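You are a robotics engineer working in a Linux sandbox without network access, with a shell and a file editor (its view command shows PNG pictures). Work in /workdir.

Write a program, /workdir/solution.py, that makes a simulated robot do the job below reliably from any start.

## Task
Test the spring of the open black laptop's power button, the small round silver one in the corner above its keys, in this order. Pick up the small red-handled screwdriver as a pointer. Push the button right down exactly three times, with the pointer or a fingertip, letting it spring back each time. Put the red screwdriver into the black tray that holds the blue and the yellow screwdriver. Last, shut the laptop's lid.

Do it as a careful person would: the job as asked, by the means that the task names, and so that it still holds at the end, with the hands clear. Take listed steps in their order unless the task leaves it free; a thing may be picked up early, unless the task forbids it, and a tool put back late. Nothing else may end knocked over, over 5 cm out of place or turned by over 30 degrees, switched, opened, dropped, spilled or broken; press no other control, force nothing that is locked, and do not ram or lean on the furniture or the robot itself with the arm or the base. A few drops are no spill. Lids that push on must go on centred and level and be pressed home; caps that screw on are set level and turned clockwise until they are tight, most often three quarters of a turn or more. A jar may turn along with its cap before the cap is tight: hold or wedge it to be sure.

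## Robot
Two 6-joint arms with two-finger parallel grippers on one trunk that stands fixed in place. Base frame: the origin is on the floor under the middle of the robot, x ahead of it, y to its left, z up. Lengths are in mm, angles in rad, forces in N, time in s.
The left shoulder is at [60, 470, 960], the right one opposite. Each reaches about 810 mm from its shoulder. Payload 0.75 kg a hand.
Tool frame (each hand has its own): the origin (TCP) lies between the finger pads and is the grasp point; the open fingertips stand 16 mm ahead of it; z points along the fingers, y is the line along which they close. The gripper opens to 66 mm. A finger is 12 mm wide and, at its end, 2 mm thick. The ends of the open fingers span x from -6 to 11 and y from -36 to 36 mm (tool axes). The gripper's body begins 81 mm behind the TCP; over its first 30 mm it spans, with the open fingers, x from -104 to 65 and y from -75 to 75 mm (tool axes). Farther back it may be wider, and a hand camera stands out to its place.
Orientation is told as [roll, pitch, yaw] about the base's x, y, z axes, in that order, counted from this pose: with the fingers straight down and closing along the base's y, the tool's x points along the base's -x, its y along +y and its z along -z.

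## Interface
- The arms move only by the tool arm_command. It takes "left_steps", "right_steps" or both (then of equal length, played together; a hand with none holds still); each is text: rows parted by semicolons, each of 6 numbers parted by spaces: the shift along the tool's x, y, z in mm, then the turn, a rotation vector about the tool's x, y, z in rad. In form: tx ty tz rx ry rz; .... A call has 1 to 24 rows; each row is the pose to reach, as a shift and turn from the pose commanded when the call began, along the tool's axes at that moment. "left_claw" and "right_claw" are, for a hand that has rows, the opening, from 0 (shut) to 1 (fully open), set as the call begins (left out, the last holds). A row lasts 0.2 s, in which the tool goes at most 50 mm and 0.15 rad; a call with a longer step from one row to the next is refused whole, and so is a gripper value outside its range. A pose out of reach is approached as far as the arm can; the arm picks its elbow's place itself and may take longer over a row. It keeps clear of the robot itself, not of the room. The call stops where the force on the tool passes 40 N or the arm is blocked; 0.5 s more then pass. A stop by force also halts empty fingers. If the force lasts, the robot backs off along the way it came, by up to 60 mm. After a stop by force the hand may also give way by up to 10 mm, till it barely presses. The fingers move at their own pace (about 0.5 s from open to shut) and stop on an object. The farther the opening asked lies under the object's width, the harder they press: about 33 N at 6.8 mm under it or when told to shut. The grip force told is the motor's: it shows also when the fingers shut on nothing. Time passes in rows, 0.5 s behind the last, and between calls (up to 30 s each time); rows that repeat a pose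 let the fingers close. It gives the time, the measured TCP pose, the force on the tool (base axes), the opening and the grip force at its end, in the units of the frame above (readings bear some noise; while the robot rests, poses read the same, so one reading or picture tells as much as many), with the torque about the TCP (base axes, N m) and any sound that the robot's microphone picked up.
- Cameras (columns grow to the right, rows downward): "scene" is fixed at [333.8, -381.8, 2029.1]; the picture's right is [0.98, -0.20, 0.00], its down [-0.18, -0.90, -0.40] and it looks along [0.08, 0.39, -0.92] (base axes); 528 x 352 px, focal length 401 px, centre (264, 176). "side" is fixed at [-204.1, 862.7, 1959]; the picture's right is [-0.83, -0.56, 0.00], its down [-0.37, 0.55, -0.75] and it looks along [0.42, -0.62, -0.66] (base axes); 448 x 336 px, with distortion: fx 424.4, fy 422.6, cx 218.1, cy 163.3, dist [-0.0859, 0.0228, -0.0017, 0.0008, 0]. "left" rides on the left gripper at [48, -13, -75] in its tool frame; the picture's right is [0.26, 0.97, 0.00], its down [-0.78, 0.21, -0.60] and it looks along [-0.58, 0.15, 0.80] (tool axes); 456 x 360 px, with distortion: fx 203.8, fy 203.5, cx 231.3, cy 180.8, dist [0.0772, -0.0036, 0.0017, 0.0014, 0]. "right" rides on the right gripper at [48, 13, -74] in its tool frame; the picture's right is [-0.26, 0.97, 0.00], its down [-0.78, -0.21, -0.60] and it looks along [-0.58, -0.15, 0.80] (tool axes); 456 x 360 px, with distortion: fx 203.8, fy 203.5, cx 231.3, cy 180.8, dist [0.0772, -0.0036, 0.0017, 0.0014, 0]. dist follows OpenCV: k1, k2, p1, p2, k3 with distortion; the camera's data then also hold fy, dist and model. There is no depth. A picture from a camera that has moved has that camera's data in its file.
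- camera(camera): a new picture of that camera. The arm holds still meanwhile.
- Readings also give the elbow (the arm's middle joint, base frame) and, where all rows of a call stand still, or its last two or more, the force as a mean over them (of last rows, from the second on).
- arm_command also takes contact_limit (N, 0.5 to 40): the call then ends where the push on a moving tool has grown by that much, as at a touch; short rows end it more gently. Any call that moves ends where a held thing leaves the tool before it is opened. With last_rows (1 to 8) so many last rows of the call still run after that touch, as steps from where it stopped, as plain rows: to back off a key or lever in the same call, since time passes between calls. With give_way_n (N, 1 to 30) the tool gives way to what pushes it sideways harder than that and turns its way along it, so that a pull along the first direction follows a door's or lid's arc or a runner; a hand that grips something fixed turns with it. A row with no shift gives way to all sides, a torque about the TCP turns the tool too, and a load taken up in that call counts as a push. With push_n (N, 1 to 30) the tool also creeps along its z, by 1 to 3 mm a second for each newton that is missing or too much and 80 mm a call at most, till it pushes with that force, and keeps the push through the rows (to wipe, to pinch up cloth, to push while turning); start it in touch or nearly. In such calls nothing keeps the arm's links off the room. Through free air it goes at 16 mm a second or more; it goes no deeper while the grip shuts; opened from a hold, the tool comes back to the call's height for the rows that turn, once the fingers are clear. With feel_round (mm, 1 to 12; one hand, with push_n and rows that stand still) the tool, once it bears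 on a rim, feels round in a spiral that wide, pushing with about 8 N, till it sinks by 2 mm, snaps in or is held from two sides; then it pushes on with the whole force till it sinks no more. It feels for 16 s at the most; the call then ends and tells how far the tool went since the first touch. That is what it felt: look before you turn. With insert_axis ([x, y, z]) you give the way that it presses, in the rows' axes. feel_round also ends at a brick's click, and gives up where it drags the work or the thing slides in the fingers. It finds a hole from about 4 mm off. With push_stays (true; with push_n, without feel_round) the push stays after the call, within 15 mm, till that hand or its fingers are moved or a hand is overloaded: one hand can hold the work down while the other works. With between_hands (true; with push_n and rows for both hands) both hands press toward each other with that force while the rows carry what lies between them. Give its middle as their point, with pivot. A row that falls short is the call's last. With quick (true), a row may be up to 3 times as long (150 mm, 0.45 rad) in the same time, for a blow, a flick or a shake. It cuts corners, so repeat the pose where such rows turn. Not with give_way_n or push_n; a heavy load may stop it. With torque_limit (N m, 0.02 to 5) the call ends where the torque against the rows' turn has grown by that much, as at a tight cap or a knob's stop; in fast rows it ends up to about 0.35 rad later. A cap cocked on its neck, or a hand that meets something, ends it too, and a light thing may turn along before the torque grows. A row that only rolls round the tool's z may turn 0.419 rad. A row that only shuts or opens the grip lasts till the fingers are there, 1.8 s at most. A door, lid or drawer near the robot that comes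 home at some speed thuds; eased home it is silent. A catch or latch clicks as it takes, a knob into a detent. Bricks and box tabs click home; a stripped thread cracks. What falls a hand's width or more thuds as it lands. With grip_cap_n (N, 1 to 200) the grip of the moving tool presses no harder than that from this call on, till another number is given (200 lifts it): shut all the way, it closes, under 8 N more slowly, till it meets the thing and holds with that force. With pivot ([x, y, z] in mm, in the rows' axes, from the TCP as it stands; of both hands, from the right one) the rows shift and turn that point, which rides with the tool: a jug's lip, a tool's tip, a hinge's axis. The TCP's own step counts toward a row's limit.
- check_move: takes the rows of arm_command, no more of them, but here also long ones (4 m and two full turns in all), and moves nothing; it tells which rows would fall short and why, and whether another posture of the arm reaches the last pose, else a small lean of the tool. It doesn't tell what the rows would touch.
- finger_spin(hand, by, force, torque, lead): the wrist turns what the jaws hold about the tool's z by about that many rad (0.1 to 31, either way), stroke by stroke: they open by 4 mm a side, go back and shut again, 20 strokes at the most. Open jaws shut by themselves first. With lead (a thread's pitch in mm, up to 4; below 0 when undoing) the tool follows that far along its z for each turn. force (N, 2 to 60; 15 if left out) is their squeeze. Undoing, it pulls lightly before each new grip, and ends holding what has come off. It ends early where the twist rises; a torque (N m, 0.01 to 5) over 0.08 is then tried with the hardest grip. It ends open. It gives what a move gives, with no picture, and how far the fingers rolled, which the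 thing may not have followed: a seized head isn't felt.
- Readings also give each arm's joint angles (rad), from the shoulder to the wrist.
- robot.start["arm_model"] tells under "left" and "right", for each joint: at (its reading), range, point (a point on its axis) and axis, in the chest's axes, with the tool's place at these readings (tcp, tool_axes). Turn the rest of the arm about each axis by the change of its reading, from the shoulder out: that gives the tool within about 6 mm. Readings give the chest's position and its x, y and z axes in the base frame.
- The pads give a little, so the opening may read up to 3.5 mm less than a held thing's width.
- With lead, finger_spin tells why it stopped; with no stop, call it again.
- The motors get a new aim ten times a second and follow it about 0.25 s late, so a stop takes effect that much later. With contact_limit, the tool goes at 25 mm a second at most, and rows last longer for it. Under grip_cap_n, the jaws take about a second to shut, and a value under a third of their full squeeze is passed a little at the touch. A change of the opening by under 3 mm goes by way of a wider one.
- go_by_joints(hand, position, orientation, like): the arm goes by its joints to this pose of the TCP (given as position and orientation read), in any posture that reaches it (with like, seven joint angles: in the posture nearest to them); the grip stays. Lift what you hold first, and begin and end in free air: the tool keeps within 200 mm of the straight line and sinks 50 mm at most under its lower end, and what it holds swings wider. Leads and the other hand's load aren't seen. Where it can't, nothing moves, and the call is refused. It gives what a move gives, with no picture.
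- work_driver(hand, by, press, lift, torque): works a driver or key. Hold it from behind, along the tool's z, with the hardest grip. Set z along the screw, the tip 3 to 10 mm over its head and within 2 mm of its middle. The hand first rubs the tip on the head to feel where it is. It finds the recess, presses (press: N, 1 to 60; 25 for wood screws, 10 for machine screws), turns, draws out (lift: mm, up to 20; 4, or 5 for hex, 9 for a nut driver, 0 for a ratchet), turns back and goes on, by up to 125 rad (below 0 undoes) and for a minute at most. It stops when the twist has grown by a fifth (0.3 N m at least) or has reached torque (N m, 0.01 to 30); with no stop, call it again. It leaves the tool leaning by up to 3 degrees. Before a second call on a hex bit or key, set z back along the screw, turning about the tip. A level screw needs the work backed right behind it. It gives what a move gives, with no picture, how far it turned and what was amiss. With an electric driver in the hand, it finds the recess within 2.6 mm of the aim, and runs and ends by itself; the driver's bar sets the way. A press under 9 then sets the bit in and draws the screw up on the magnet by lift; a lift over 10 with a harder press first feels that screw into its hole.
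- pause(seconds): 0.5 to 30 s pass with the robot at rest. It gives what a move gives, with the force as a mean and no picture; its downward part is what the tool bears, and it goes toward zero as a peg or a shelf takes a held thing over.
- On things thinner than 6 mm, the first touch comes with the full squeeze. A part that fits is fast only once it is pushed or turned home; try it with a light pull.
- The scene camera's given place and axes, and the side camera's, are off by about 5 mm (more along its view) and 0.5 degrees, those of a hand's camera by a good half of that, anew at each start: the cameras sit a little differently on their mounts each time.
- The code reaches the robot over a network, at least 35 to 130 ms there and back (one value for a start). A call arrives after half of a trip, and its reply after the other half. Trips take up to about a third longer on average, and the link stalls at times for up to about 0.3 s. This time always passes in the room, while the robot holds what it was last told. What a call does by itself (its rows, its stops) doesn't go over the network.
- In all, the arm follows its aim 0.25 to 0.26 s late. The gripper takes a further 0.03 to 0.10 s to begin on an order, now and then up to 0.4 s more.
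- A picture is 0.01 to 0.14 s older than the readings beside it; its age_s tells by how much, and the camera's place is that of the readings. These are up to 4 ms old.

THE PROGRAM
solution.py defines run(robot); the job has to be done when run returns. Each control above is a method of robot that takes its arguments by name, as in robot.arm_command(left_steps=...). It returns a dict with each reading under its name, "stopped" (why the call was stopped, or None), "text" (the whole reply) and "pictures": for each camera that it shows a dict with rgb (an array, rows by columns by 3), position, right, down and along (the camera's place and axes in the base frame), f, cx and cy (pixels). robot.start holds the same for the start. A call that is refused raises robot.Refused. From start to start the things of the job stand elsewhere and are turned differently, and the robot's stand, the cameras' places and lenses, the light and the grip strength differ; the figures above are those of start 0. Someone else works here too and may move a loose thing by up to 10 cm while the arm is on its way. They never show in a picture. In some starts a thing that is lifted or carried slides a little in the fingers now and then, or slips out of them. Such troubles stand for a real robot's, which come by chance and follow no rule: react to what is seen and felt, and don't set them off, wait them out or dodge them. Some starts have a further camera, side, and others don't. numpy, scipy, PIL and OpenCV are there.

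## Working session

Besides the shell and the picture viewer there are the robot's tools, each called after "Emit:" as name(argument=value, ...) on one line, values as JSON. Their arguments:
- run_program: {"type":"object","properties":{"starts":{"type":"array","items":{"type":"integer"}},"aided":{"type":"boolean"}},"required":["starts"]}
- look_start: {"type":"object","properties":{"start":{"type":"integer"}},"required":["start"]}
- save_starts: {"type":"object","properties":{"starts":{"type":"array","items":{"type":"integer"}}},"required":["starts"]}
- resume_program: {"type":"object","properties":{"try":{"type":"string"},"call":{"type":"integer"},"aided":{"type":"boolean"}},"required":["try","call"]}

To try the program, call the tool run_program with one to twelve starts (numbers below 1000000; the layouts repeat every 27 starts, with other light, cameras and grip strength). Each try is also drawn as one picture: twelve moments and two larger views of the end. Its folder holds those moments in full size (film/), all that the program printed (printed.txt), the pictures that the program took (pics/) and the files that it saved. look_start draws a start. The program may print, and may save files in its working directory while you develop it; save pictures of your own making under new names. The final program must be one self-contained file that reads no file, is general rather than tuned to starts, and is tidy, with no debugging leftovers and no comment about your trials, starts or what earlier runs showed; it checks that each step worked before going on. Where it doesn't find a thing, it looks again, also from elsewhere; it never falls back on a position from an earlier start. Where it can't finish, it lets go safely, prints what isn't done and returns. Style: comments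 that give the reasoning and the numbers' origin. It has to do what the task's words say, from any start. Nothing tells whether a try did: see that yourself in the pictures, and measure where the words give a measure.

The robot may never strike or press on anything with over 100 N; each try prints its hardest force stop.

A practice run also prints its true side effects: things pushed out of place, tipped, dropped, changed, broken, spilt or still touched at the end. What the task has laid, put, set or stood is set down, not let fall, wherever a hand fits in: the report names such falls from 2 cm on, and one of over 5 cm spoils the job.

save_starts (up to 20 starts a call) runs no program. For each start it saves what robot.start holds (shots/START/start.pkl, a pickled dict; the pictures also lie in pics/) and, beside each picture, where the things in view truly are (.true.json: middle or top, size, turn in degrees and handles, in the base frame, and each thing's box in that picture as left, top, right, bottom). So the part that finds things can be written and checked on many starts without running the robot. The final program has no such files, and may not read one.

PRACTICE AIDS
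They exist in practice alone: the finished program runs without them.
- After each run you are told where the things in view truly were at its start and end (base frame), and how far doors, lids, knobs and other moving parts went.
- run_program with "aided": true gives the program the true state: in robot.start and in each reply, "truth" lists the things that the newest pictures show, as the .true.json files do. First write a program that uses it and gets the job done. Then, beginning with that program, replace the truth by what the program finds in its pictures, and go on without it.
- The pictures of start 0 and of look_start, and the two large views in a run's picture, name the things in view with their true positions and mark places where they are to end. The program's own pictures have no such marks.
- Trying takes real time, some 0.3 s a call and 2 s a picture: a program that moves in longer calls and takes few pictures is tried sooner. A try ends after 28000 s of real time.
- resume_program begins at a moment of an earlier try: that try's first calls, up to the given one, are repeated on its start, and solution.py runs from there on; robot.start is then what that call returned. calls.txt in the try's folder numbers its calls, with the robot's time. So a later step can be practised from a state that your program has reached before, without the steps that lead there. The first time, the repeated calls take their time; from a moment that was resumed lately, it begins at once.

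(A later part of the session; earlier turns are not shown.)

Emit:
run_program(starts=[5,9,0,26,16,3])

```text
start 5: the program ran to its end; ended at 194 s after 93 calls; force stops 0; side effects: none; picture: runs/018_start5/film.png
truly, at the start (base frame, mm): precision screwdriver middle [511.0, -337.0, 887.0], turned 87.0 degrees; screwdriver tray top [482.0, -241.0, 884.0], turned -90.0 degrees; laptop lid middle [483.0, 50.0, 1017.0], turned to 85.3 degrees (shut 0.0, open 120.0); scrubbing brush middle [447.0, 550.0, 922.0], turned 0.0 degrees; vice jaw middle [360.0, 740.0, 950.0], slid to 0.0 (shut 0.0, open 80.0); vice screw bar middle [285.0, 740.0, 926.0], turned to 0.0 degrees (shut 0.0, open -200.0); edge connector strip middle [448.0, 241.0, 881.0], turned -114.0 degrees; precision screwdriver middle [480.0, -279.0, 891.0], turned -93.0 degrees; screwdriver tray middle [482.0, -241.0, 900.0], turned -93.0 degrees; memory board middle [539.0, 291.0, 881.0], turned 2.0 degrees; spray bottle trigger middle [595.0, 748.0, 1105.0], turned to -0.0 degrees (shut 0.0, open 20.0); precision screwdriver middle [483.0, -227.0, 891.0], turned -93.0 degrees; coax socket middle [588.0, 270.0, 885.0], turned -76.0 degrees
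truly, at the end (base frame, mm): precision screwdriver middle [479.0, -251.0, 891.0], turned -94.0 degrees; screwdriver tray top [482.0, -241.0, 884.0], turned -90.0 degrees; laptop lid middle [381.0, 43.0, 912.0], turned to -0.0 degrees (shut 0.0, open 120.0); scrubbing brush middle [447.0, 550.0, 922.0], turned 0.0 degrees; vice jaw middle [360.0, 740.0, 950.0], slid to 0.0 (shut 0.0, open 80.0); vice screw bar middle [285.0, 740.0, 926.0], turned to 0.0 degrees (shut 0.0, open -200.0); edge connector strip middle [448.0, 241.0, 881.0], turned -114.0 degrees; precision screwdriver middle [480.0, -279.0, 891.0], turned -93.0 degrees; screwdriver tray middle [482.0, -241.0, 900.0], turned -93.0 degrees; memory board middle [539.0, 291.0, 881.0], turned 2.0 degrees; precision screwdriver middle [483.0, -227.0, 891.0], turned -93.0 degrees; spray bottle trigger middle [595.0, 748.0, 1105.0], turned to -0.0 degrees (shut 0.0, open 20.0); coax socket middle [588.0, 270.0, 885.0], turned -76.0 degrees; antenna lead middle [392.0, -136.0, 870.0]; antenna lead middle [412.0, -142.0, 868.0]; board fragment middle [650.0, -550.0, 884.0], turned -90.0 degrees
truly, parts that move: laptop lid turns from 0 (shut) to 120 (open) degrees: 85.3 at the start, -0 to 85.3 on the way, -0 at the end; vice jaw slides from 0 (shut) to 80 (open) mm: 0 at the start, 0 to 0 on the way, 0 at the end; vice screw bar turns from 0 (shut) to -200 (open) degrees: 0 at the start, 0 to 0 on the way, 0 at the end; spray bottle trigger turns from 0 (shut) to 20 (open) degrees: -0 at the start, -0 to -0 on the way, -0 at the end; laptop power button slides from 0 (shut) to 1 (open) mm: -0 at the start, -0 to 1.1 on the way, -0 at the end
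All done.

start 9: the program ran to its end; ended at 207 s after 94 calls; force stops 0; side effects: none; picture: runs/018_start9/film.png
truly, at the start (base frame, mm): precision screwdriver middle [460.0, -433.0, 887.0], turned -123.0 degrees; screwdriver tray top [482.0, -241.0, 884.0], turned -90.0 degrees; laptop lid middle [483.0, 50.0, 1017.0], turned to 85.3 degrees (shut 0.0, open 120.0); scrubbing brush middle [447.0, 550.0, 922.0], turned 0.0 degrees; vice jaw middle [360.0, 740.0, 950.0], slid to 0.0 (shut 0.0, open 80.0); vice screw bar middle [285.0, 740.0, 926.0], turned to 0.0 degrees (shut 0.0, open -200.0); precision screwdriver middle [480.0, -279.0, 891.0], turned -93.0 degrees; screwdriver tray middle [482.0, -241.0, 900.0], turned -93.0 degrees; spray bottle trigger middle [595.0, 748.0, 1105.0], turned to -0.0 degrees (shut 0.0, open 20.0); memory board middle [539.0, 291.0, 881.0], turned 2.0 degrees; precision screwdriver middle [483.0, -227.0, 891.0], turned -93.0 degrees
truly, at the end (base frame, mm): precision screwdriver middle [480.0, -248.0, 891.0], turned -94.0 degrees; screwdriver tray top [482.0, -237.0, 884.0], turned -89.0 degrees; laptop lid middle [381.0, 42.0, 912.0], turned to -0.0 degrees (shut 0.0, open 120.0); scrubbing brush middle [447.0, 550.0, 922.0], turned 0.0 degrees; vice jaw middle [360.0, 740.0, 950.0], slid to 0.0 (shut 0.0, open 80.0); vice screw bar middle [285.0, 740.0, 926.0], turned to 0.0 degrees (shut 0.0, open -200.0); precision screwdriver middle [480.0, -284.0, 891.0], turned -93.0 degrees; screwdriver tray middle [482.0, -237.0, 900.0], turned -93.0 degrees; memory board middle [539.0, 291.0, 881.0], turned 2.0 degrees; precision screwdriver middle [483.0, -225.0, 891.0], turned -93.0 degrees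; antenna lead middle [412.0, -142.0, 868.0]; board fragment middle [650.0, -550.0, 884.0], turned -90.0 degrees; plastic offcut middle [577.0, -192.0, 922.0], turned -144.0 degrees; coax socket middle [639.0, 310.0, 885.0], turned -140.0 degrees; board fragment middle [617.0, -243.0, 896.0], turned 131.0 degrees; plastic offcut middle [653.0, 305.0, 891.0], turned -76.0 degrees
truly, parts that move: laptop lid turns from 0 (shut) to 120 (open) degrees: 85.3 at the start, -0 to 85.3 on the way, -0 at the end; vice jaw slides from 0 (shut) to 80 (open) mm: 0 at the start, 0 to 0 on the way, 0 at the end; vice screw bar turns from 0 (shut) to -200 (open) degrees: 0 at the start, 0 to 0 on the way, 0 at the end; spray bottle trigger turns from 0 (shut) to 20 (open) degrees: -0 at the start, -0 to -0 on the way, -0 at the end; disk eraser switch turns from -22 (shut) to 22 (open) degrees: -22 at the start, -22 to -22 on the way, -22 at the end; laptop power button slides from 0 (shut) to 1 (open) mm: -0 at the start, -0 to 1.1 on the way, -0 at the end
All done.

start 0: the program ran to its end; ended at 160 s after 87 calls; force stops 0; side effects: none; picture: runs/018_start0/film.png
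truly, at the start (base frame, mm): precision screwdriver middle [631.0, -293.0, 887.0], turned -150.0 degrees; screwdriver tray top [544.0, -124.0, 884.0], turned 95.0 degrees; laptop lid middle [533.0, 200.0, 1017.0], turned to 85.3 degrees (shut 0.0, open 120.0); edge connector strip middle [498.0, 391.0, 881.0], turned -114.0 degrees; scrubbing brush middle [497.0, 700.0, 922.0], turned 0.0 degrees; memory board middle [589.0, 441.0, 881.0], turned 2.0 degrees; laptop middle [434.0, 193.0, 894.0], turned -86.0 degrees; plastic offcut middle [453.0, -174.0, 922.0], turned 40.0 degrees; coax socket middle [638.0, 420.0, 885.0], turned -76.0 degrees
truly, at the end (base frame, mm): precision screwdriver middle [631.0, -289.0, 887.0], turned -148.0 degrees; screwdriver tray top [544.0, -124.0, 884.0], turned 95.0 degrees; laptop lid middle [533.0, 200.0, 1017.0], turned to 85.3 degrees (shut 0.0, open 120.0); edge connector strip middle [498.0, 391.0, 881.0], turned -114.0 degrees; scrubbing brush middle [497.0, 700.0, 922.0], turned 0.0 degrees; memory board middle [589.0, 441.0, 881.0], turned 2.0 degrees; laptop middle [434.0, 193.0, 894.0], turned -86.0 degrees; plastic offcut middle [453.0, -174.0, 922.0], turned 40.0 degrees; coax socket middle [638.0, 420.0, 885.0], turned -76.0 degrees; coax socket middle [653.0, 399.0, 885.0], turned -76.0 degrees; coax socket middle [660.0, 438.0, 885.0], turned -38.0 degrees; coax socket middle [668.0, 419.0, 885.0], turned -22.0 degrees; coax socket middle [689.0, 460.0, 885.0], turned -140.0 degrees; precision screwdriver middle [544.0, -138.0, 891.0], turned 92.0 degrees
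truly, parts that move: laptop lid turns from 0 (shut) to 120 (open) degrees: 85.3 at the start, 85.3 to 85.3 on the way, 85.3 at the end; disk eraser switch turns from -22 (shut) to 22 (open) degrees: -22 at the start, -22 to -22 on the way, -22 at the end; laptop power button slides from 0 (shut) to 1 (open) mm: -0 at the start, -0 to -0 on the way, -0 at the end
Stopped: the button does not click
Not done: 3 presses of the button (0 were heard); the red screwdriver into the tray; shutting the lid

start 26: the program ran to its end; ended at 118 s after 42 calls; force stops 0; side effects: driver red on the floor; picture: runs/018_start26/film.png
truly, at the start (base frame, mm): precision screwdriver middle [383.0, -409.0, 887.0], turned -169.0 degrees; screwdriver tray top [442.0, -205.0, 884.0], turned -87.0 degrees; laptop lid middle [433.0, 100.0, 1017.0], turned to 85.3 degrees (shut 0.0, open 120.0); scrubbing brush middle [397.0, 600.0, 922.0], turned 0.0 degrees; edge connector strip middle [398.0, 291.0, 881.0], turned -114.0 degrees; memory board middle [489.0, 341.0, 881.0], turned 2.0 degrees; vice jaw middle [310.0, 790.0, 950.0], slid to 0.0 (shut 0.0, open 80.0); precision screwdriver middle [442.0, -243.0, 891.0], turned -90.0 degrees; coax socket middle [560.0, 338.0, 885.0], turned -38.0 degrees; vice screw bar middle [235.0, 790.0, 926.0], turned to 0.0 degrees (shut 0.0, open -200.0); screwdriver tray middle [442.0, -205.0, 900.0], turned -90.0 degrees; board fragment middle [600.0, -500.0, 884.0], turned -90.0 degrees; coax socket middle [589.0, 360.0, 885.0], turned -140.0 degrees; spray bottle trigger middle [545.0, 798.0, 1105.0], turned to -0.0 degrees (shut 0.0, open 20.0); plastic offcut middle [603.0, 355.0, 891.0], turned -76.0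 degrees; precision screwdriver middle [442.0, -191.0, 891.0], turned -90.0 degrees
truly, at the end (base frame, mm): precision screwdriver middle [281.0, -521.0, 7.0], turned 59.0 degrees; screwdriver tray top [442.0, -205.0, 884.0], turned -87.0 degrees; laptop lid middle [433.0, 100.0, 1017.0], turned to 85.3 degrees (shut 0.0, open 120.0); scrubbing brush middle [397.0, 600.0, 922.0], turned 0.0 degrees; edge connector strip middle [398.0, 291.0, 881.0], turned -114.0 degrees; memory board middle [489.0, 341.0, 881.0], turned 2.0 degrees; precision screwdriver middle [442.0, -243.0, 891.0], turned -90.0 degrees; vice jaw middle [310.0, 790.0, 950.0], slid to 0.0 (shut 0.0, open 80.0); coax socket middle [560.0, 338.0, 885.0], turned -38.0 degrees; screwdriver tray middle [442.0, -205.0, 900.0], turned -90.0 degrees; board fragment middle [600.0, -500.0, 884.0], turned -90.0 degrees; coax socket middle [589.0, 360.0, 885.0], turned -140.0 degrees; vice screw bar middle [235.0, 790.0, 926.0], turned to 0.0 degrees (shut 0.0, open -200.0); plastic offcut middle [603.0, 355.0, 891.0], turned -76.0 degrees; precision screwdriver middle [442.0, -191.0, 891.0], turned -90.0 degrees; flex offcut middle [613.0, 339.0, 890.0], turned -116.0 degrees
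truly, parts that move: laptop lid turns from 0 (shut) to 120 (open) degrees: 85.3 at the start, 85.3 to 85.3 on the way, 85.3 at the end; vice jaw slides from 0 (shut) to 80 (open) mm: 0 at the start, 0 to 0 on the way, 0 at the end; vice screw bar turns from 0 (shut) to -200 (open) degrees: 0 at the start, 0 to 0 on the way, 0 at the end; spray bottle trigger turns from 0 (shut) to 20 (open) degrees: -0 at the start, -0 to -0 on the way, -0 at the end; laptop power button slides from 0 (shut) to 1 (open) mm: -0 at the start, -0 to -0 on the way, -0 at the end; disk eraser switch turns from -22 (shut) to 22 (open) degrees: -22 at the start, -22 to -22 on the way, -22 at the end; erase button slides from 0 (shut) to 3 (open) mm: -0 at the start, -0 to -0 on the way, -0 at the end; disk eraser drawer slides from 0 (shut) to 125 (open) mm: 0 at the start, 0 to 0 on the way, 0 at the end
Stopped: the red screwdriver is nowhere to be seen
Not done: 3 presses of the button (0 were heard); the red screwdriver into the tray; shutting the lid

start 16: the program ran to its end; ended at 210 s after 94 calls; force stops 0; side effects: none; picture: runs/018_start16/film.png
truly, at the start (base frame, mm): precision screwdriver middle [504.0, -468.0, 887.0], turned -176.0 degrees; screwdriver tray top [482.0, -241.0, 884.0], turned -90.0 degrees; laptop lid middle [483.0, 50.0, 1017.0], turned to 85.3 degrees (shut 0.0, open 120.0); scrubbing brush middle [447.0, 550.0, 922.0], turned 0.0 degrees; vice jaw middle [360.0, 740.0, 950.0], slid to 0.0 (shut 0.0, open 80.0); vice screw bar middle [285.0, 740.0, 926.0], turned to 0.0 degrees (shut 0.0, open -200.0); precision screwdriver middle [480.0, -279.0, 891.0], turned -93.0 degrees; screwdriver tray middle [482.0, -241.0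, 900.0], turned -93.0 degrees; memory board middle [539.0, 291.0, 881.0], turned 2.0 degrees; precision screwdriver middle [483.0, -227.0, 891.0], turned -93.0 degrees; coax socket middle [588.0, 270.0, 885.0], turned -76.0 degrees; antenna lead middle [392.0, -137.0, 870.0]; antenna lead middle [413.0, -142.0, 868.0]
truly, at the end (base frame, mm): precision screwdriver middle [479.0, -248.0, 891.0], turned -94.0 degrees; screwdriver tray top [481.0, -244.0, 884.0], turned -90.0 degrees; laptop lid middle [381.0, 43.0, 912.0], turned to -0.0 degrees (shut 0.0, open 120.0); scrubbing brush middle [447.0, 550.0, 922.0], turned 0.0 degrees; vice jaw middle [360.0, 740.0, 950.0], slid to 0.0 (shut 0.0, open 80.0); vice screw bar middle [285.0, 740.0, 926.0], turned to 0.0 degrees (shut 0.0, open -200.0); precision screwdriver middle [479.0, -290.0, 891.0], turned -93.0 degrees; screwdriver tray middle [481.0, -244.0, 900.0], turned -94.0 degrees; memory board middle [539.0, 291.0, 881.0], turned 2.0 degrees; precision screwdriver middle [482.0, -225.0, 891.0], turned -87.0 degrees; spray bottle trigger middle [595.0, 748.0, 1105.0], turned to -0.0 degrees (shut 0.0, open 20.0); coax socket middle [588.0, 270.0, 885.0], turned -76.0 degrees; coax socket middle [610.0, 288.0, 885.0], turned -38.0 degrees; antenna lead middle [412.0, -142.0, 868.0]; plastic offcut middle [576.0, -203.0, 922.0], turned -145.0 degrees; board fragment middle [650.0, -550.0, 884.0], turned -90.0 degrees
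truly, parts that move: laptop lid turns from 0 (shut) to 120 (open) degrees: 85.3 at the start, -0 to 85.3 on the way, -0 at the end; vice jaw slides from 0 (shut) to 80 (open) mm: 0 at the start, 0 to 0 on the way, 0 at the end; vice screw bar turns from 0 (shut) to -200 (open) degrees: 0 at the start, 0 to 0 on the way, 0 at the end; laptop power button slides from 0 (shut) to 1 (open) mm: -0 at the start, -0 to 1.1 on the way, -0 at the end; disk eraser switch turns from -22 (shut) to 22 (open) degrees: -22 at the start, -22 to -22 on the way, -22 at the end; erase button slides from 0 (shut) to 3 (open) mm: -0 at the start, -0 to -0 on the way, -0 at the end; spray bottle trigger turns from 0 (shut) to 20 (open) degrees: -0 at the start, -0 to -0 on the way, -0 at the end
All done.

start 3: the program ran to its end; ended at 230 s after 108 calls; force stops 0; side effects: none; picture: runs/018_start3/film.png
truly, at the start (base frame, mm): precision screwdriver middle [669.0, -384.0, 887.0], turned 23.0 degrees; screwdriver tray top [469.0, -250.0, 884.0], turned 110.0 degrees; laptop lid middle [483.0, 50.0, 1017.0], turned to 85.3 degrees (shut 0.0, open 120.0); scrubbing brush middle [447.0, 550.0, 922.0], turned 0.0 degrees; plastic offcut middle [394.0, -322.0, 922.0], turned 55.0 degrees; vice jaw middle [360.0, 740.0, 950.0], slid to 0.0 (shut 0.0, open 80.0); vice screw bar middle [285.0, 740.0, 926.0], turned to 0.0 degrees (shut 0.0, open -200.0); precision screwdriver middle [473.0, -263.0, 891.0], turned 106.0 degrees; screwdriver tray middle [469.0, -250.0, 900.0], turned 106.0 degrees; precision screwdriver middle [458.0, -214.0, 891.0], turned 106.0 degrees; edge connector strip middle [448.0, 241.0, 881.0], turned -114.0 degrees; antenna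 lead middle [392.0, -137.0, 870.0]
truly, at the end (base frame, mm): precision screwdriver middle [464.0, -237.0, 891.0], turned -73.0 degrees; screwdriver tray top [469.0, -250.0, 884.0], turned 110.0 degrees; laptop lid middle [381.0, 42.0, 912.0], turned to -0.0 degrees (shut 0.0, open 120.0); scrubbing brush middle [447.0, 550.0, 922.0], turned 0.0 degrees; plastic offcut middle [394.0, -322.0, 922.0], turned 55.0 degrees; vice jaw middle [360.0, 740.0, 950.0], slid to 0.0 (shut 0.0, open 80.0); vice screw bar middle [285.0, 740.0, 926.0], turned to 0.0 degrees (shut 0.0, open -200.0); precision screwdriver middle [473.0, -263.0, 891.0], turned 106.0 degrees; edge connector strip middle [448.0, 241.0, 881.0], turned -114.0 degrees; screwdriver tray middle [469.0, -250.0, 900.0], turned 106.0 degrees; precision screwdriver middle [458.0, -214.0, 891.0], turned 106.0 degrees; memory board middle [539.0, 291.0, 881.0], turned 2.0 degrees; antenna lead middle [392.0, -137.0, 870.0]; antenna lead middle [412.0, -142.0, 868.0]; board fragment middle [650.0, -550.0, 884.0], turned -90.0 degrees; coax socket middle [639.0, 310.0, 885.0], turned -140.0 degrees
truly, parts that move: laptop lid turns from 0 (shut) to 120 (open) degrees: 85.3 at the start, -0 to 85.3 on the way, -0 at the end; vice jaw slides from 0 (shut) to 80 (open) mm: 0 at the start, 0 to 0 on the way, 0 at the end; vice screw bar turns from 0 (shut) to -200 (open) degrees: 0 at the start, 0 to 0 on the way, 0 at the end; laptop power button slides from 0 (shut) to 1 (open) mm: -0 at the start, -0 to 1.1 on the way, -0 at the end
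All done.
```

```bash
cd /workdir; ls; wc -l src/*; cat build.sh; ls runs | tail -20
```

```text
__pycache__
build.sh
dev
geo.py
ident.py
lv.py
mont.py
pics
runs
shots
solution.py
src
start0
summ.py
t1.py
t10.py
t11.py
t12.py
t2.py
t3.py
t4.py
t5.py
t6.py
t7.py
t8.py
t9.py
v
vl.py
  101 src/a_head.py
  236 src/b_arm.py
   76 src/c_room.py
  147 src/d2_models.py
  200 src/d_view.py
  598 src/e_job.py
   29 src/x_dev.py
   46 src/y_aided.py
 1433 total
#!/bin/bash
cd /workdir
cat src/a_head.py src/b_arm.py src/c_room.py src/d_view.py src/d2_models.py src/e_job.py > /tmp/all.py
if [ "$1" = final ]; then grep -v '#dev$' /tmp/all.py | cat -s > /tmp/final.py; python - <<'PY'
import re
s=open('/tmp/all.py').read()
s=''.join(l for l in s.splitlines(True) if not l.rstrip().endswith('#dev'))
s=re.sub(r'\n\n\n+(    \S)',r'\n\n\1',s); s=re.sub(r'\n{4,}','\n\n\n',s)
open('/workdir/solution.py','w').write(s.rstrip()+'\n')
PY
else cat /tmp/all.py src/x_dev.py > solution.py; fi
python -m py_compile solution.py && wc -l solution.py
012_start20
012_start22
012_start26
012_start4
012_start5
013_start5
014_start4
015_start19
015_start5
016_start0
016_start2
016_start5
016_start9
017_start5
018_start0
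018_start16
018_start26
018_start3
018_start5
018_start9
```

```bash
cd /workdir; cat src/a_head.py src/b_arm.py
```

```text
"""Test a laptop's power button with a screwdriver, stow the screwdriver, shut the lid."""

import contextlib
import itertools
from collections import namedtuple

import cv2
import numpy as np
from scipy.spatial.transform import Rotation

# ----------------------------------------------------------------------------
# Sizes of the things (mm), measured on the things themselves
# ----------------------------------------------------------------------------
BENCH_Z = 880.0

# Screwdriver frame: origin in the middle of the cap's end face, x toward the tip.
DRIVER_LENGTH = 154.0
DRIVER_RADIUS, CAP_RADIUS, SHAFT_RADIUS = 6.3, 5.9, 1.6
CAP_END, BAND_START, BAND_END, NOSE_END = 12.2, 50.3, 89.0, 97.0

# Tray frame: origin on the bench under its middle, x along its length.
TRAY_HALF = np.array([93.0, 58.0])
TRAY_WALL, TRAY_FLOOR, TRAY_HEIGHT = 4.0, 4.0, 39.0

# Laptop frame: origin on the deck under the button's middle, x toward the lid, y along
# the hinge to the left.
DECK_Z = 905.0
DECK_X, DECK_Y = (-200.0, 24.0), (-31.0, 276.0)
BUTTON_RADIUS, BUTTON_TOP = 6.1, 2.0
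KEY_PITCH = 19.05
HINGE = np.array([18.4, 0.0, 5.0])
LID_LENGTH, LID_FRONT, LID_BACK = 220.0, -2.0, 6.0
LID_OPEN = np.radians(85.3)

X_AXIS, Y_AXIS, UP = np.eye(3)


class Trouble(Exception):
    """A step cannot be finished."""


class Slipped(Exception):
    """The screwdriver has left the fingers, or lies in them so that it must be taken anew."""


# ----------------------------------------------------------------------------
# Poses are 4 x 4 matrices
# ----------------------------------------------------------------------------
def turn(x=0.0, y=0.0, z=0.0):
    """The rotation matrix of a rotation vector."""
    return Rotation.from_rotvec([x, y, z]).as_matrix()


def pose(place=(0.0, 0.0, 0.0), axes=None):
    result = np.eye(4)
    result[:3, 3] = place
    if axes is not None:
        result[:3, :3] = axes
    return result


def apply(frame, points):
    return np.asarray(points, float) @ frame[:3, :3].T + frame[:3, 3]


def shifted(frame, shift):
    return pose(frame[:3, 3] + shift, frame[:3, :3])


def backed(tool, distance):
    """A tool pose drawn back along its fingers."""
    return shifted(tool, -distance * tool[:3, 2])


def heading(frame):
    return np.arctan2(frame[1, 0], frame[0, 0])


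def flat(x, y, z, yaw):
    return pose((x, y, z), turn(z=yaw))


def levelled(frame, point=(0, 0, 0)):
    """A frame made level by turning it about one of its own points."""
    return flat(*apply(frame, point), heading(frame)) @ pose(np.negative(point))


def angle_between(a, b):
    return Rotation.from_matrix(a[:3, :3].T @ b[:3, :3]).magnitude()


def wrap(angle):
    return (angle + np.pi) % (2 * np.pi) - np.pi


def unit(vector):
    return np.asarray(vector, float) / np.linalg.norm(vector, axis=-1, keepdims=True)


inverse = np.linalg.inv


# ----------------------------------------------------------------------------
# The arms
# ----------------------------------------------------------------------------
FINGERS_DOWN = np.diag([-1.0, 1.0, -1.0])
FINGERTIP = 16.0
FULL_GAP = 66.0

# Links as robot.start["arm_model"] gives them. Joints: waist, shoulder, elbow, forearm
# roll, wrist pitch, hand roll.
UPPER_ARM = np.array([60.0, 0.0, 300.0])
FOREARM, HAND = 300.0, 199.7
WRIST_TO_TOOL = turn(y=-np.pi / 2) @ FINGERS_DOWN
# Shoulder to wrist is 606 mm at full stretch; near that the force readings blow up.
REACH = 583.0
# The joints' ranges less a margin; the wrist pitch also keeps off its singularity at 0.
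JOINT_LOW = np.array([-2.9, -1.7, 0.1, -2.8, 0.28, -2.98])
JOINT_HIGH = np.array([2.9, 1.17, 3.0, 2.8, 2.1, 2.98])
# Friction: how far a joint's aim must lead it to move it down or up its range (rad),
# measured by stepping each joint to and fro. The shoulder's 0.038 is 2 cm at the tool.
LEAD_FALLING = np.array([-0.003, -0.038, -0.001, 0.001, -0.006, -0.006])
LEAD_RISING = np.array([0.002, 0.000, 0.014, 0.009, 0.004, 0.004])


def eased(count):
    """Shares of a way, in `count` steps that set off and end gently."""
    return 0.5 - 0.5 * np.cos(np.linspace(0, np.pi, count + 1)[1:])


class Arm:
    """One arm, steered joint by joint so that each joint's friction is allowed for."""

    def __init__(self, link, side):
        self.link, self.side = link, side
        model = link.reading["arm_model"][side]
        self.shoulder = np.add(link.reading["chest position"], model["point"][1])
        # The left arm counts its three roll joints the other way round.
        mirror = np.sign(model["axis"][0][2])
        self.signs = np.array([mirror, 1, 1, mirror, 1, mirror])
        self.aim = self.joints
        self.bias = np.zeros(6)
        self.holding = False

    @property
    def tool(self):
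        reading = self.link.reading
        axes = Rotation.from_euler("xyz", reading[self.side + "_orientation"]).as_matrix()
        return pose(reading[self.side + "_position"], axes @ FINGERS_DOWN)

    @property
    def joints(self):
        return np.delete(self.link.reading[self.side + "_joint angles"], 2) * self.signs

    @property
    def gap(self):
        return self.link.reading[self.side + "_finger_gap"]

    def forward(self, q):
        axes = turn(z=q[0]) @ turn(y=q[1])
        elbow = self.shoulder + axes @ UPPER_ARM
        axes = axes @ turn(y=q[2] - np.pi / 2)
        wrist = elbow + FOREARM * axes[:, 0]
        axes = axes @ turn(x=q[3]) @ turn(y=q[4]) @ turn(x=q[5]) @ WRIST_TO_TOOL
        return pose(wrist + HAND * axes[:, 2], axes)

    def stretch(self, tool):
        return np.linalg.norm(tool[:3, 3] - HAND * tool[:3, 2] - self.shoulder)

    def solve(self, tool, near=None):
        """Joint angles for a tool pose, elbow up; a pose too far off is drawn in."""
        wrist = tool[:3, 3] - HAND * tool[:3, 2] - self.shoulder
        span = min(np.linalg.norm(wrist), REACH + 12)
        upper = np.linalg.norm(UPPER_ARM)
        rise = np.arctan2(wrist[2], np.hypot(wrist[0], wrist[1]))
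        at_shoulder = np.arccos((upper**2 + span**2 - FOREARM**2) / (2 * upper * span))
        at_wrist = np.arccos((FOREARM**2 + span**2 - upper**2) / (2 * FOREARM * span))
        waist, dip = np.arctan2(wrist[1], wrist[0]), at_wrist - rise
        shoulder = np.arctan2(UPPER_ARM[2], UPPER_ARM[0]) - rise - at_shoulder
        rest = (turn(z=waist) @ turn(y=dip)).T @ tool[:3, :3] @ WRIST_TO_TOOL.T
        q = np.array([waist, shoulder, dip + np.pi / 2 - shoulder,
                      np.arctan2(rest[1, 0], -rest[2, 0]),
                      np.arccos(np.clip(rest[0, 0], -1, 1)),
                      np.arctan2(rest[0, 1], rest[0, 2])])
        return q if near is None else near + wrap(q - near)

    def reaches(self, tool):
        if self.stretch(tool) > REACH:
            return False
        q = self.solve(tool)
        return bool(np.all(q > JOINT_LOW) and np.all(q < JOINT_HIGH))

    def within_reach(self, tool):
        """The pose itself, or the nearest one toward the shoulder that the arm reaches."""
        return shifted(tool, 1.2 * max(0, self.stretch(tool) - REACH) * self.inward(tool))

    def inward(self, tool):
        return unit((self.shoulder - tool[:3, 3]) * (1, 1, 0))

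    def line(self, goal, step):
        """Joint angles that take the tool straight to a near goal, at about `step` mm a row."""
        start, end = self.joints, self.solve(goal, self.joints)
        origin = self.forward(start)[:3, 3]
        count = max(np.linalg.norm(goal[:3, 3] - origin) / step, np.abs(end - start).max() / 0.08)
        path = []
        for share in eased(int(count) + 2):
            between = start + share * (end - start)
            place = origin + share * (goal[:3, 3] - origin)
            path.append(self.solve(pose(place, self.forward(between)[:3, :3]), between))
        return path

    def sweep(self, start, end, step=25.0):
        """Joint angles that go evenly from start to end: no limit or singularity lies between."""
        distance = np.linalg.norm(self.forward(end)[:3, 3] - self.forward(start)[:3, 3])
        count = max(distance / step, np.abs(end - start).max() / 0.09)
        return [start + share * (end - start) for share in eased(int(count) + 2)]

    def move(self, goal, step=15.0, gap=None):
        """Go straight to a near tool pose through free air."""
        for _ in range(3):
            if self.follow(self.line(goal, step), gap):
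                return
        raise Trouble(f"the {self.side} arm is held up on its way")

    def follow(self, path, gap=None, touching=False):
        """Lead the joints along a path. False if the robot stopped on the way."""
        start = previous = self.joints
        lead, aims = self.aim - start, []
        for q in path:
            # The lead changes sides within a few mrad of a reversal; a joint that is to
            # stay put keeps the lead it has.
            lead = np.clip(lead + 10 * (q - previous),
                           LEAD_FALLING + self.bias, LEAD_RISING + self.bias)
            aims.append(q + lead)
            previous = q
        arrived = self.send(aims, gap)
        if arrived and not touching:
            # What is left over after a free move is sag, which the next move makes up for.
            moved = np.abs(path[-1] - start) > 0.004
            self.bias = np.clip(self.bias + 0.4 * moved * (path[-1] - self.joints), -0.03, 0.03)
        return arrived

    def send(self, aims, gap=None):
        """Give the motors these aims, cut into rows and calls that the robot accepts."""
        rows, previous = [], self.aim
        for q in aims:
            a, b = self.forward(previous), self.forward(q)
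            parts = int(max(np.linalg.norm(b[:3, 3] - a[:3, 3]) / 40, angle_between(a, b) / 0.11)) + 1
            rows += [previous + (q - previous) * k / parts for k in range(1, parts + 1)]
            previous = q
        rows.append(previous)
        for first in range(0, len(rows), 20):
            batch = rows[first:first + 20]
            origin = inverse(self.forward(self.aim))
            steps = [origin @ self.forward(q) for q in batch]
            steps = [np.r_[s[:3, 3], Rotation.from_matrix(s[:3, :3]).as_rotvec()] for s in steps]
            order = {self.side + "_steps": "; ".join(" ".join(f"{v:.5f}" for v in s) for s in steps)}
            if gap is not None and first == 0:
                order[self.side + "_claw"] = gap / FULL_GAP
            reply = self.link.call("arm_command", **order)
            cut_short = bool(reply["stopped"]) or "out of reach" in reply["text"]
            # After a stop the robot takes up the pose that it has got to as its command.
            self.aim = self.joints if cut_short else batch[-1]
            self.check_grip()
            if cut_short:
                return False
        return True

    def check_grip(self):
        # The handle reads 12 mm; on the shaft or on nothing the fingers shut further.
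        if self.holding and self.gap < 8:
            self.holding = False
            raise Slipped

    def set_gap(self, gap):
        self.send([self.aim] * 3, gap)

    @property
    def lever(self):
        return np.linalg.norm((self.tool[:3, 3] - self.shoulder)[:2])

    def stroke(self, rise, step=3.0):
        """Move the aim up (or down, below 0) by the shoulder alone.

        The bench is about level with the shoulder, so this stroke is all but vertical, and
        it is soft: some 0.5 N for each mm that the aim lies beyond what the tool touches.
        """
        count = int(abs(rise) / step) + 1
        change = np.array([0, -rise / self.lever, 0, 0, 0, 0])
        return self.send([self.aim + change * k / count for k in range(1, count + 1)])

    def held_up(self):
        """How far (mm) the tool stays above where a free downward stroke would have left it."""
        free = self.joints
        free[1] = self.aim[1] - self.bias[1] - LEAD_RISING[1]
        return self.tool[2, 3] - self.forward(free)[2, 3]

    def touch_down(self, limit, firm=4.5, step=4.0):
        """Lower the tool until it is held up by `firm` mm. False if it meets nothing."""
        floor = self.tool[2, 3] - limit
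        while self.held_up() < firm:
            # After a lift the aim first has to cross the shoulder's dead band.
            slack = min(self.held_up() + 4, 0)
            if self.tool[2, 3] < floor or not self.stroke(slack - step, step=2.0):
                return False
            note("   stroke", self.tool[2, 3], self.held_up(), self.link.clicks, self.link.reading[self.side + "_force"])  #dev
        return True

    def ease(self):
        """Take the push off what the tool touches; the shoulder's friction keeps it there."""
        self.stroke(max(self.held_up(), 0) + 1)

    def lift(self, height, step=6.0):
        """Take the tool straight up off what it touches, without the dip of an ordinary move."""
        goal = self.tool[2, 3] + height
        slack = self.held_up() + self.lever * (LEAD_RISING[1] - LEAD_FALLING[1])
        self.stroke(height + max(slack, 0), step)
        for _ in range(3):
            if self.tool[2, 3] < goal - 4:
                self.stroke(goal - self.tool[2, 3] + 1)


class Link:
    """The robot, its latest readings and the clicks that it has heard."""

    def __init__(self, robot):
        self.robot, self.reading = robot, dict(robot.start)
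        self.clicks = 0

    def call(self, control, **order):
        reply = getattr(self.robot, control)(**order)
        self.reading.update(reply)
        for line in reply["text"].splitlines():
            if line.startswith("heard"):
                self.clicks += line.count("click")
        return reply
```

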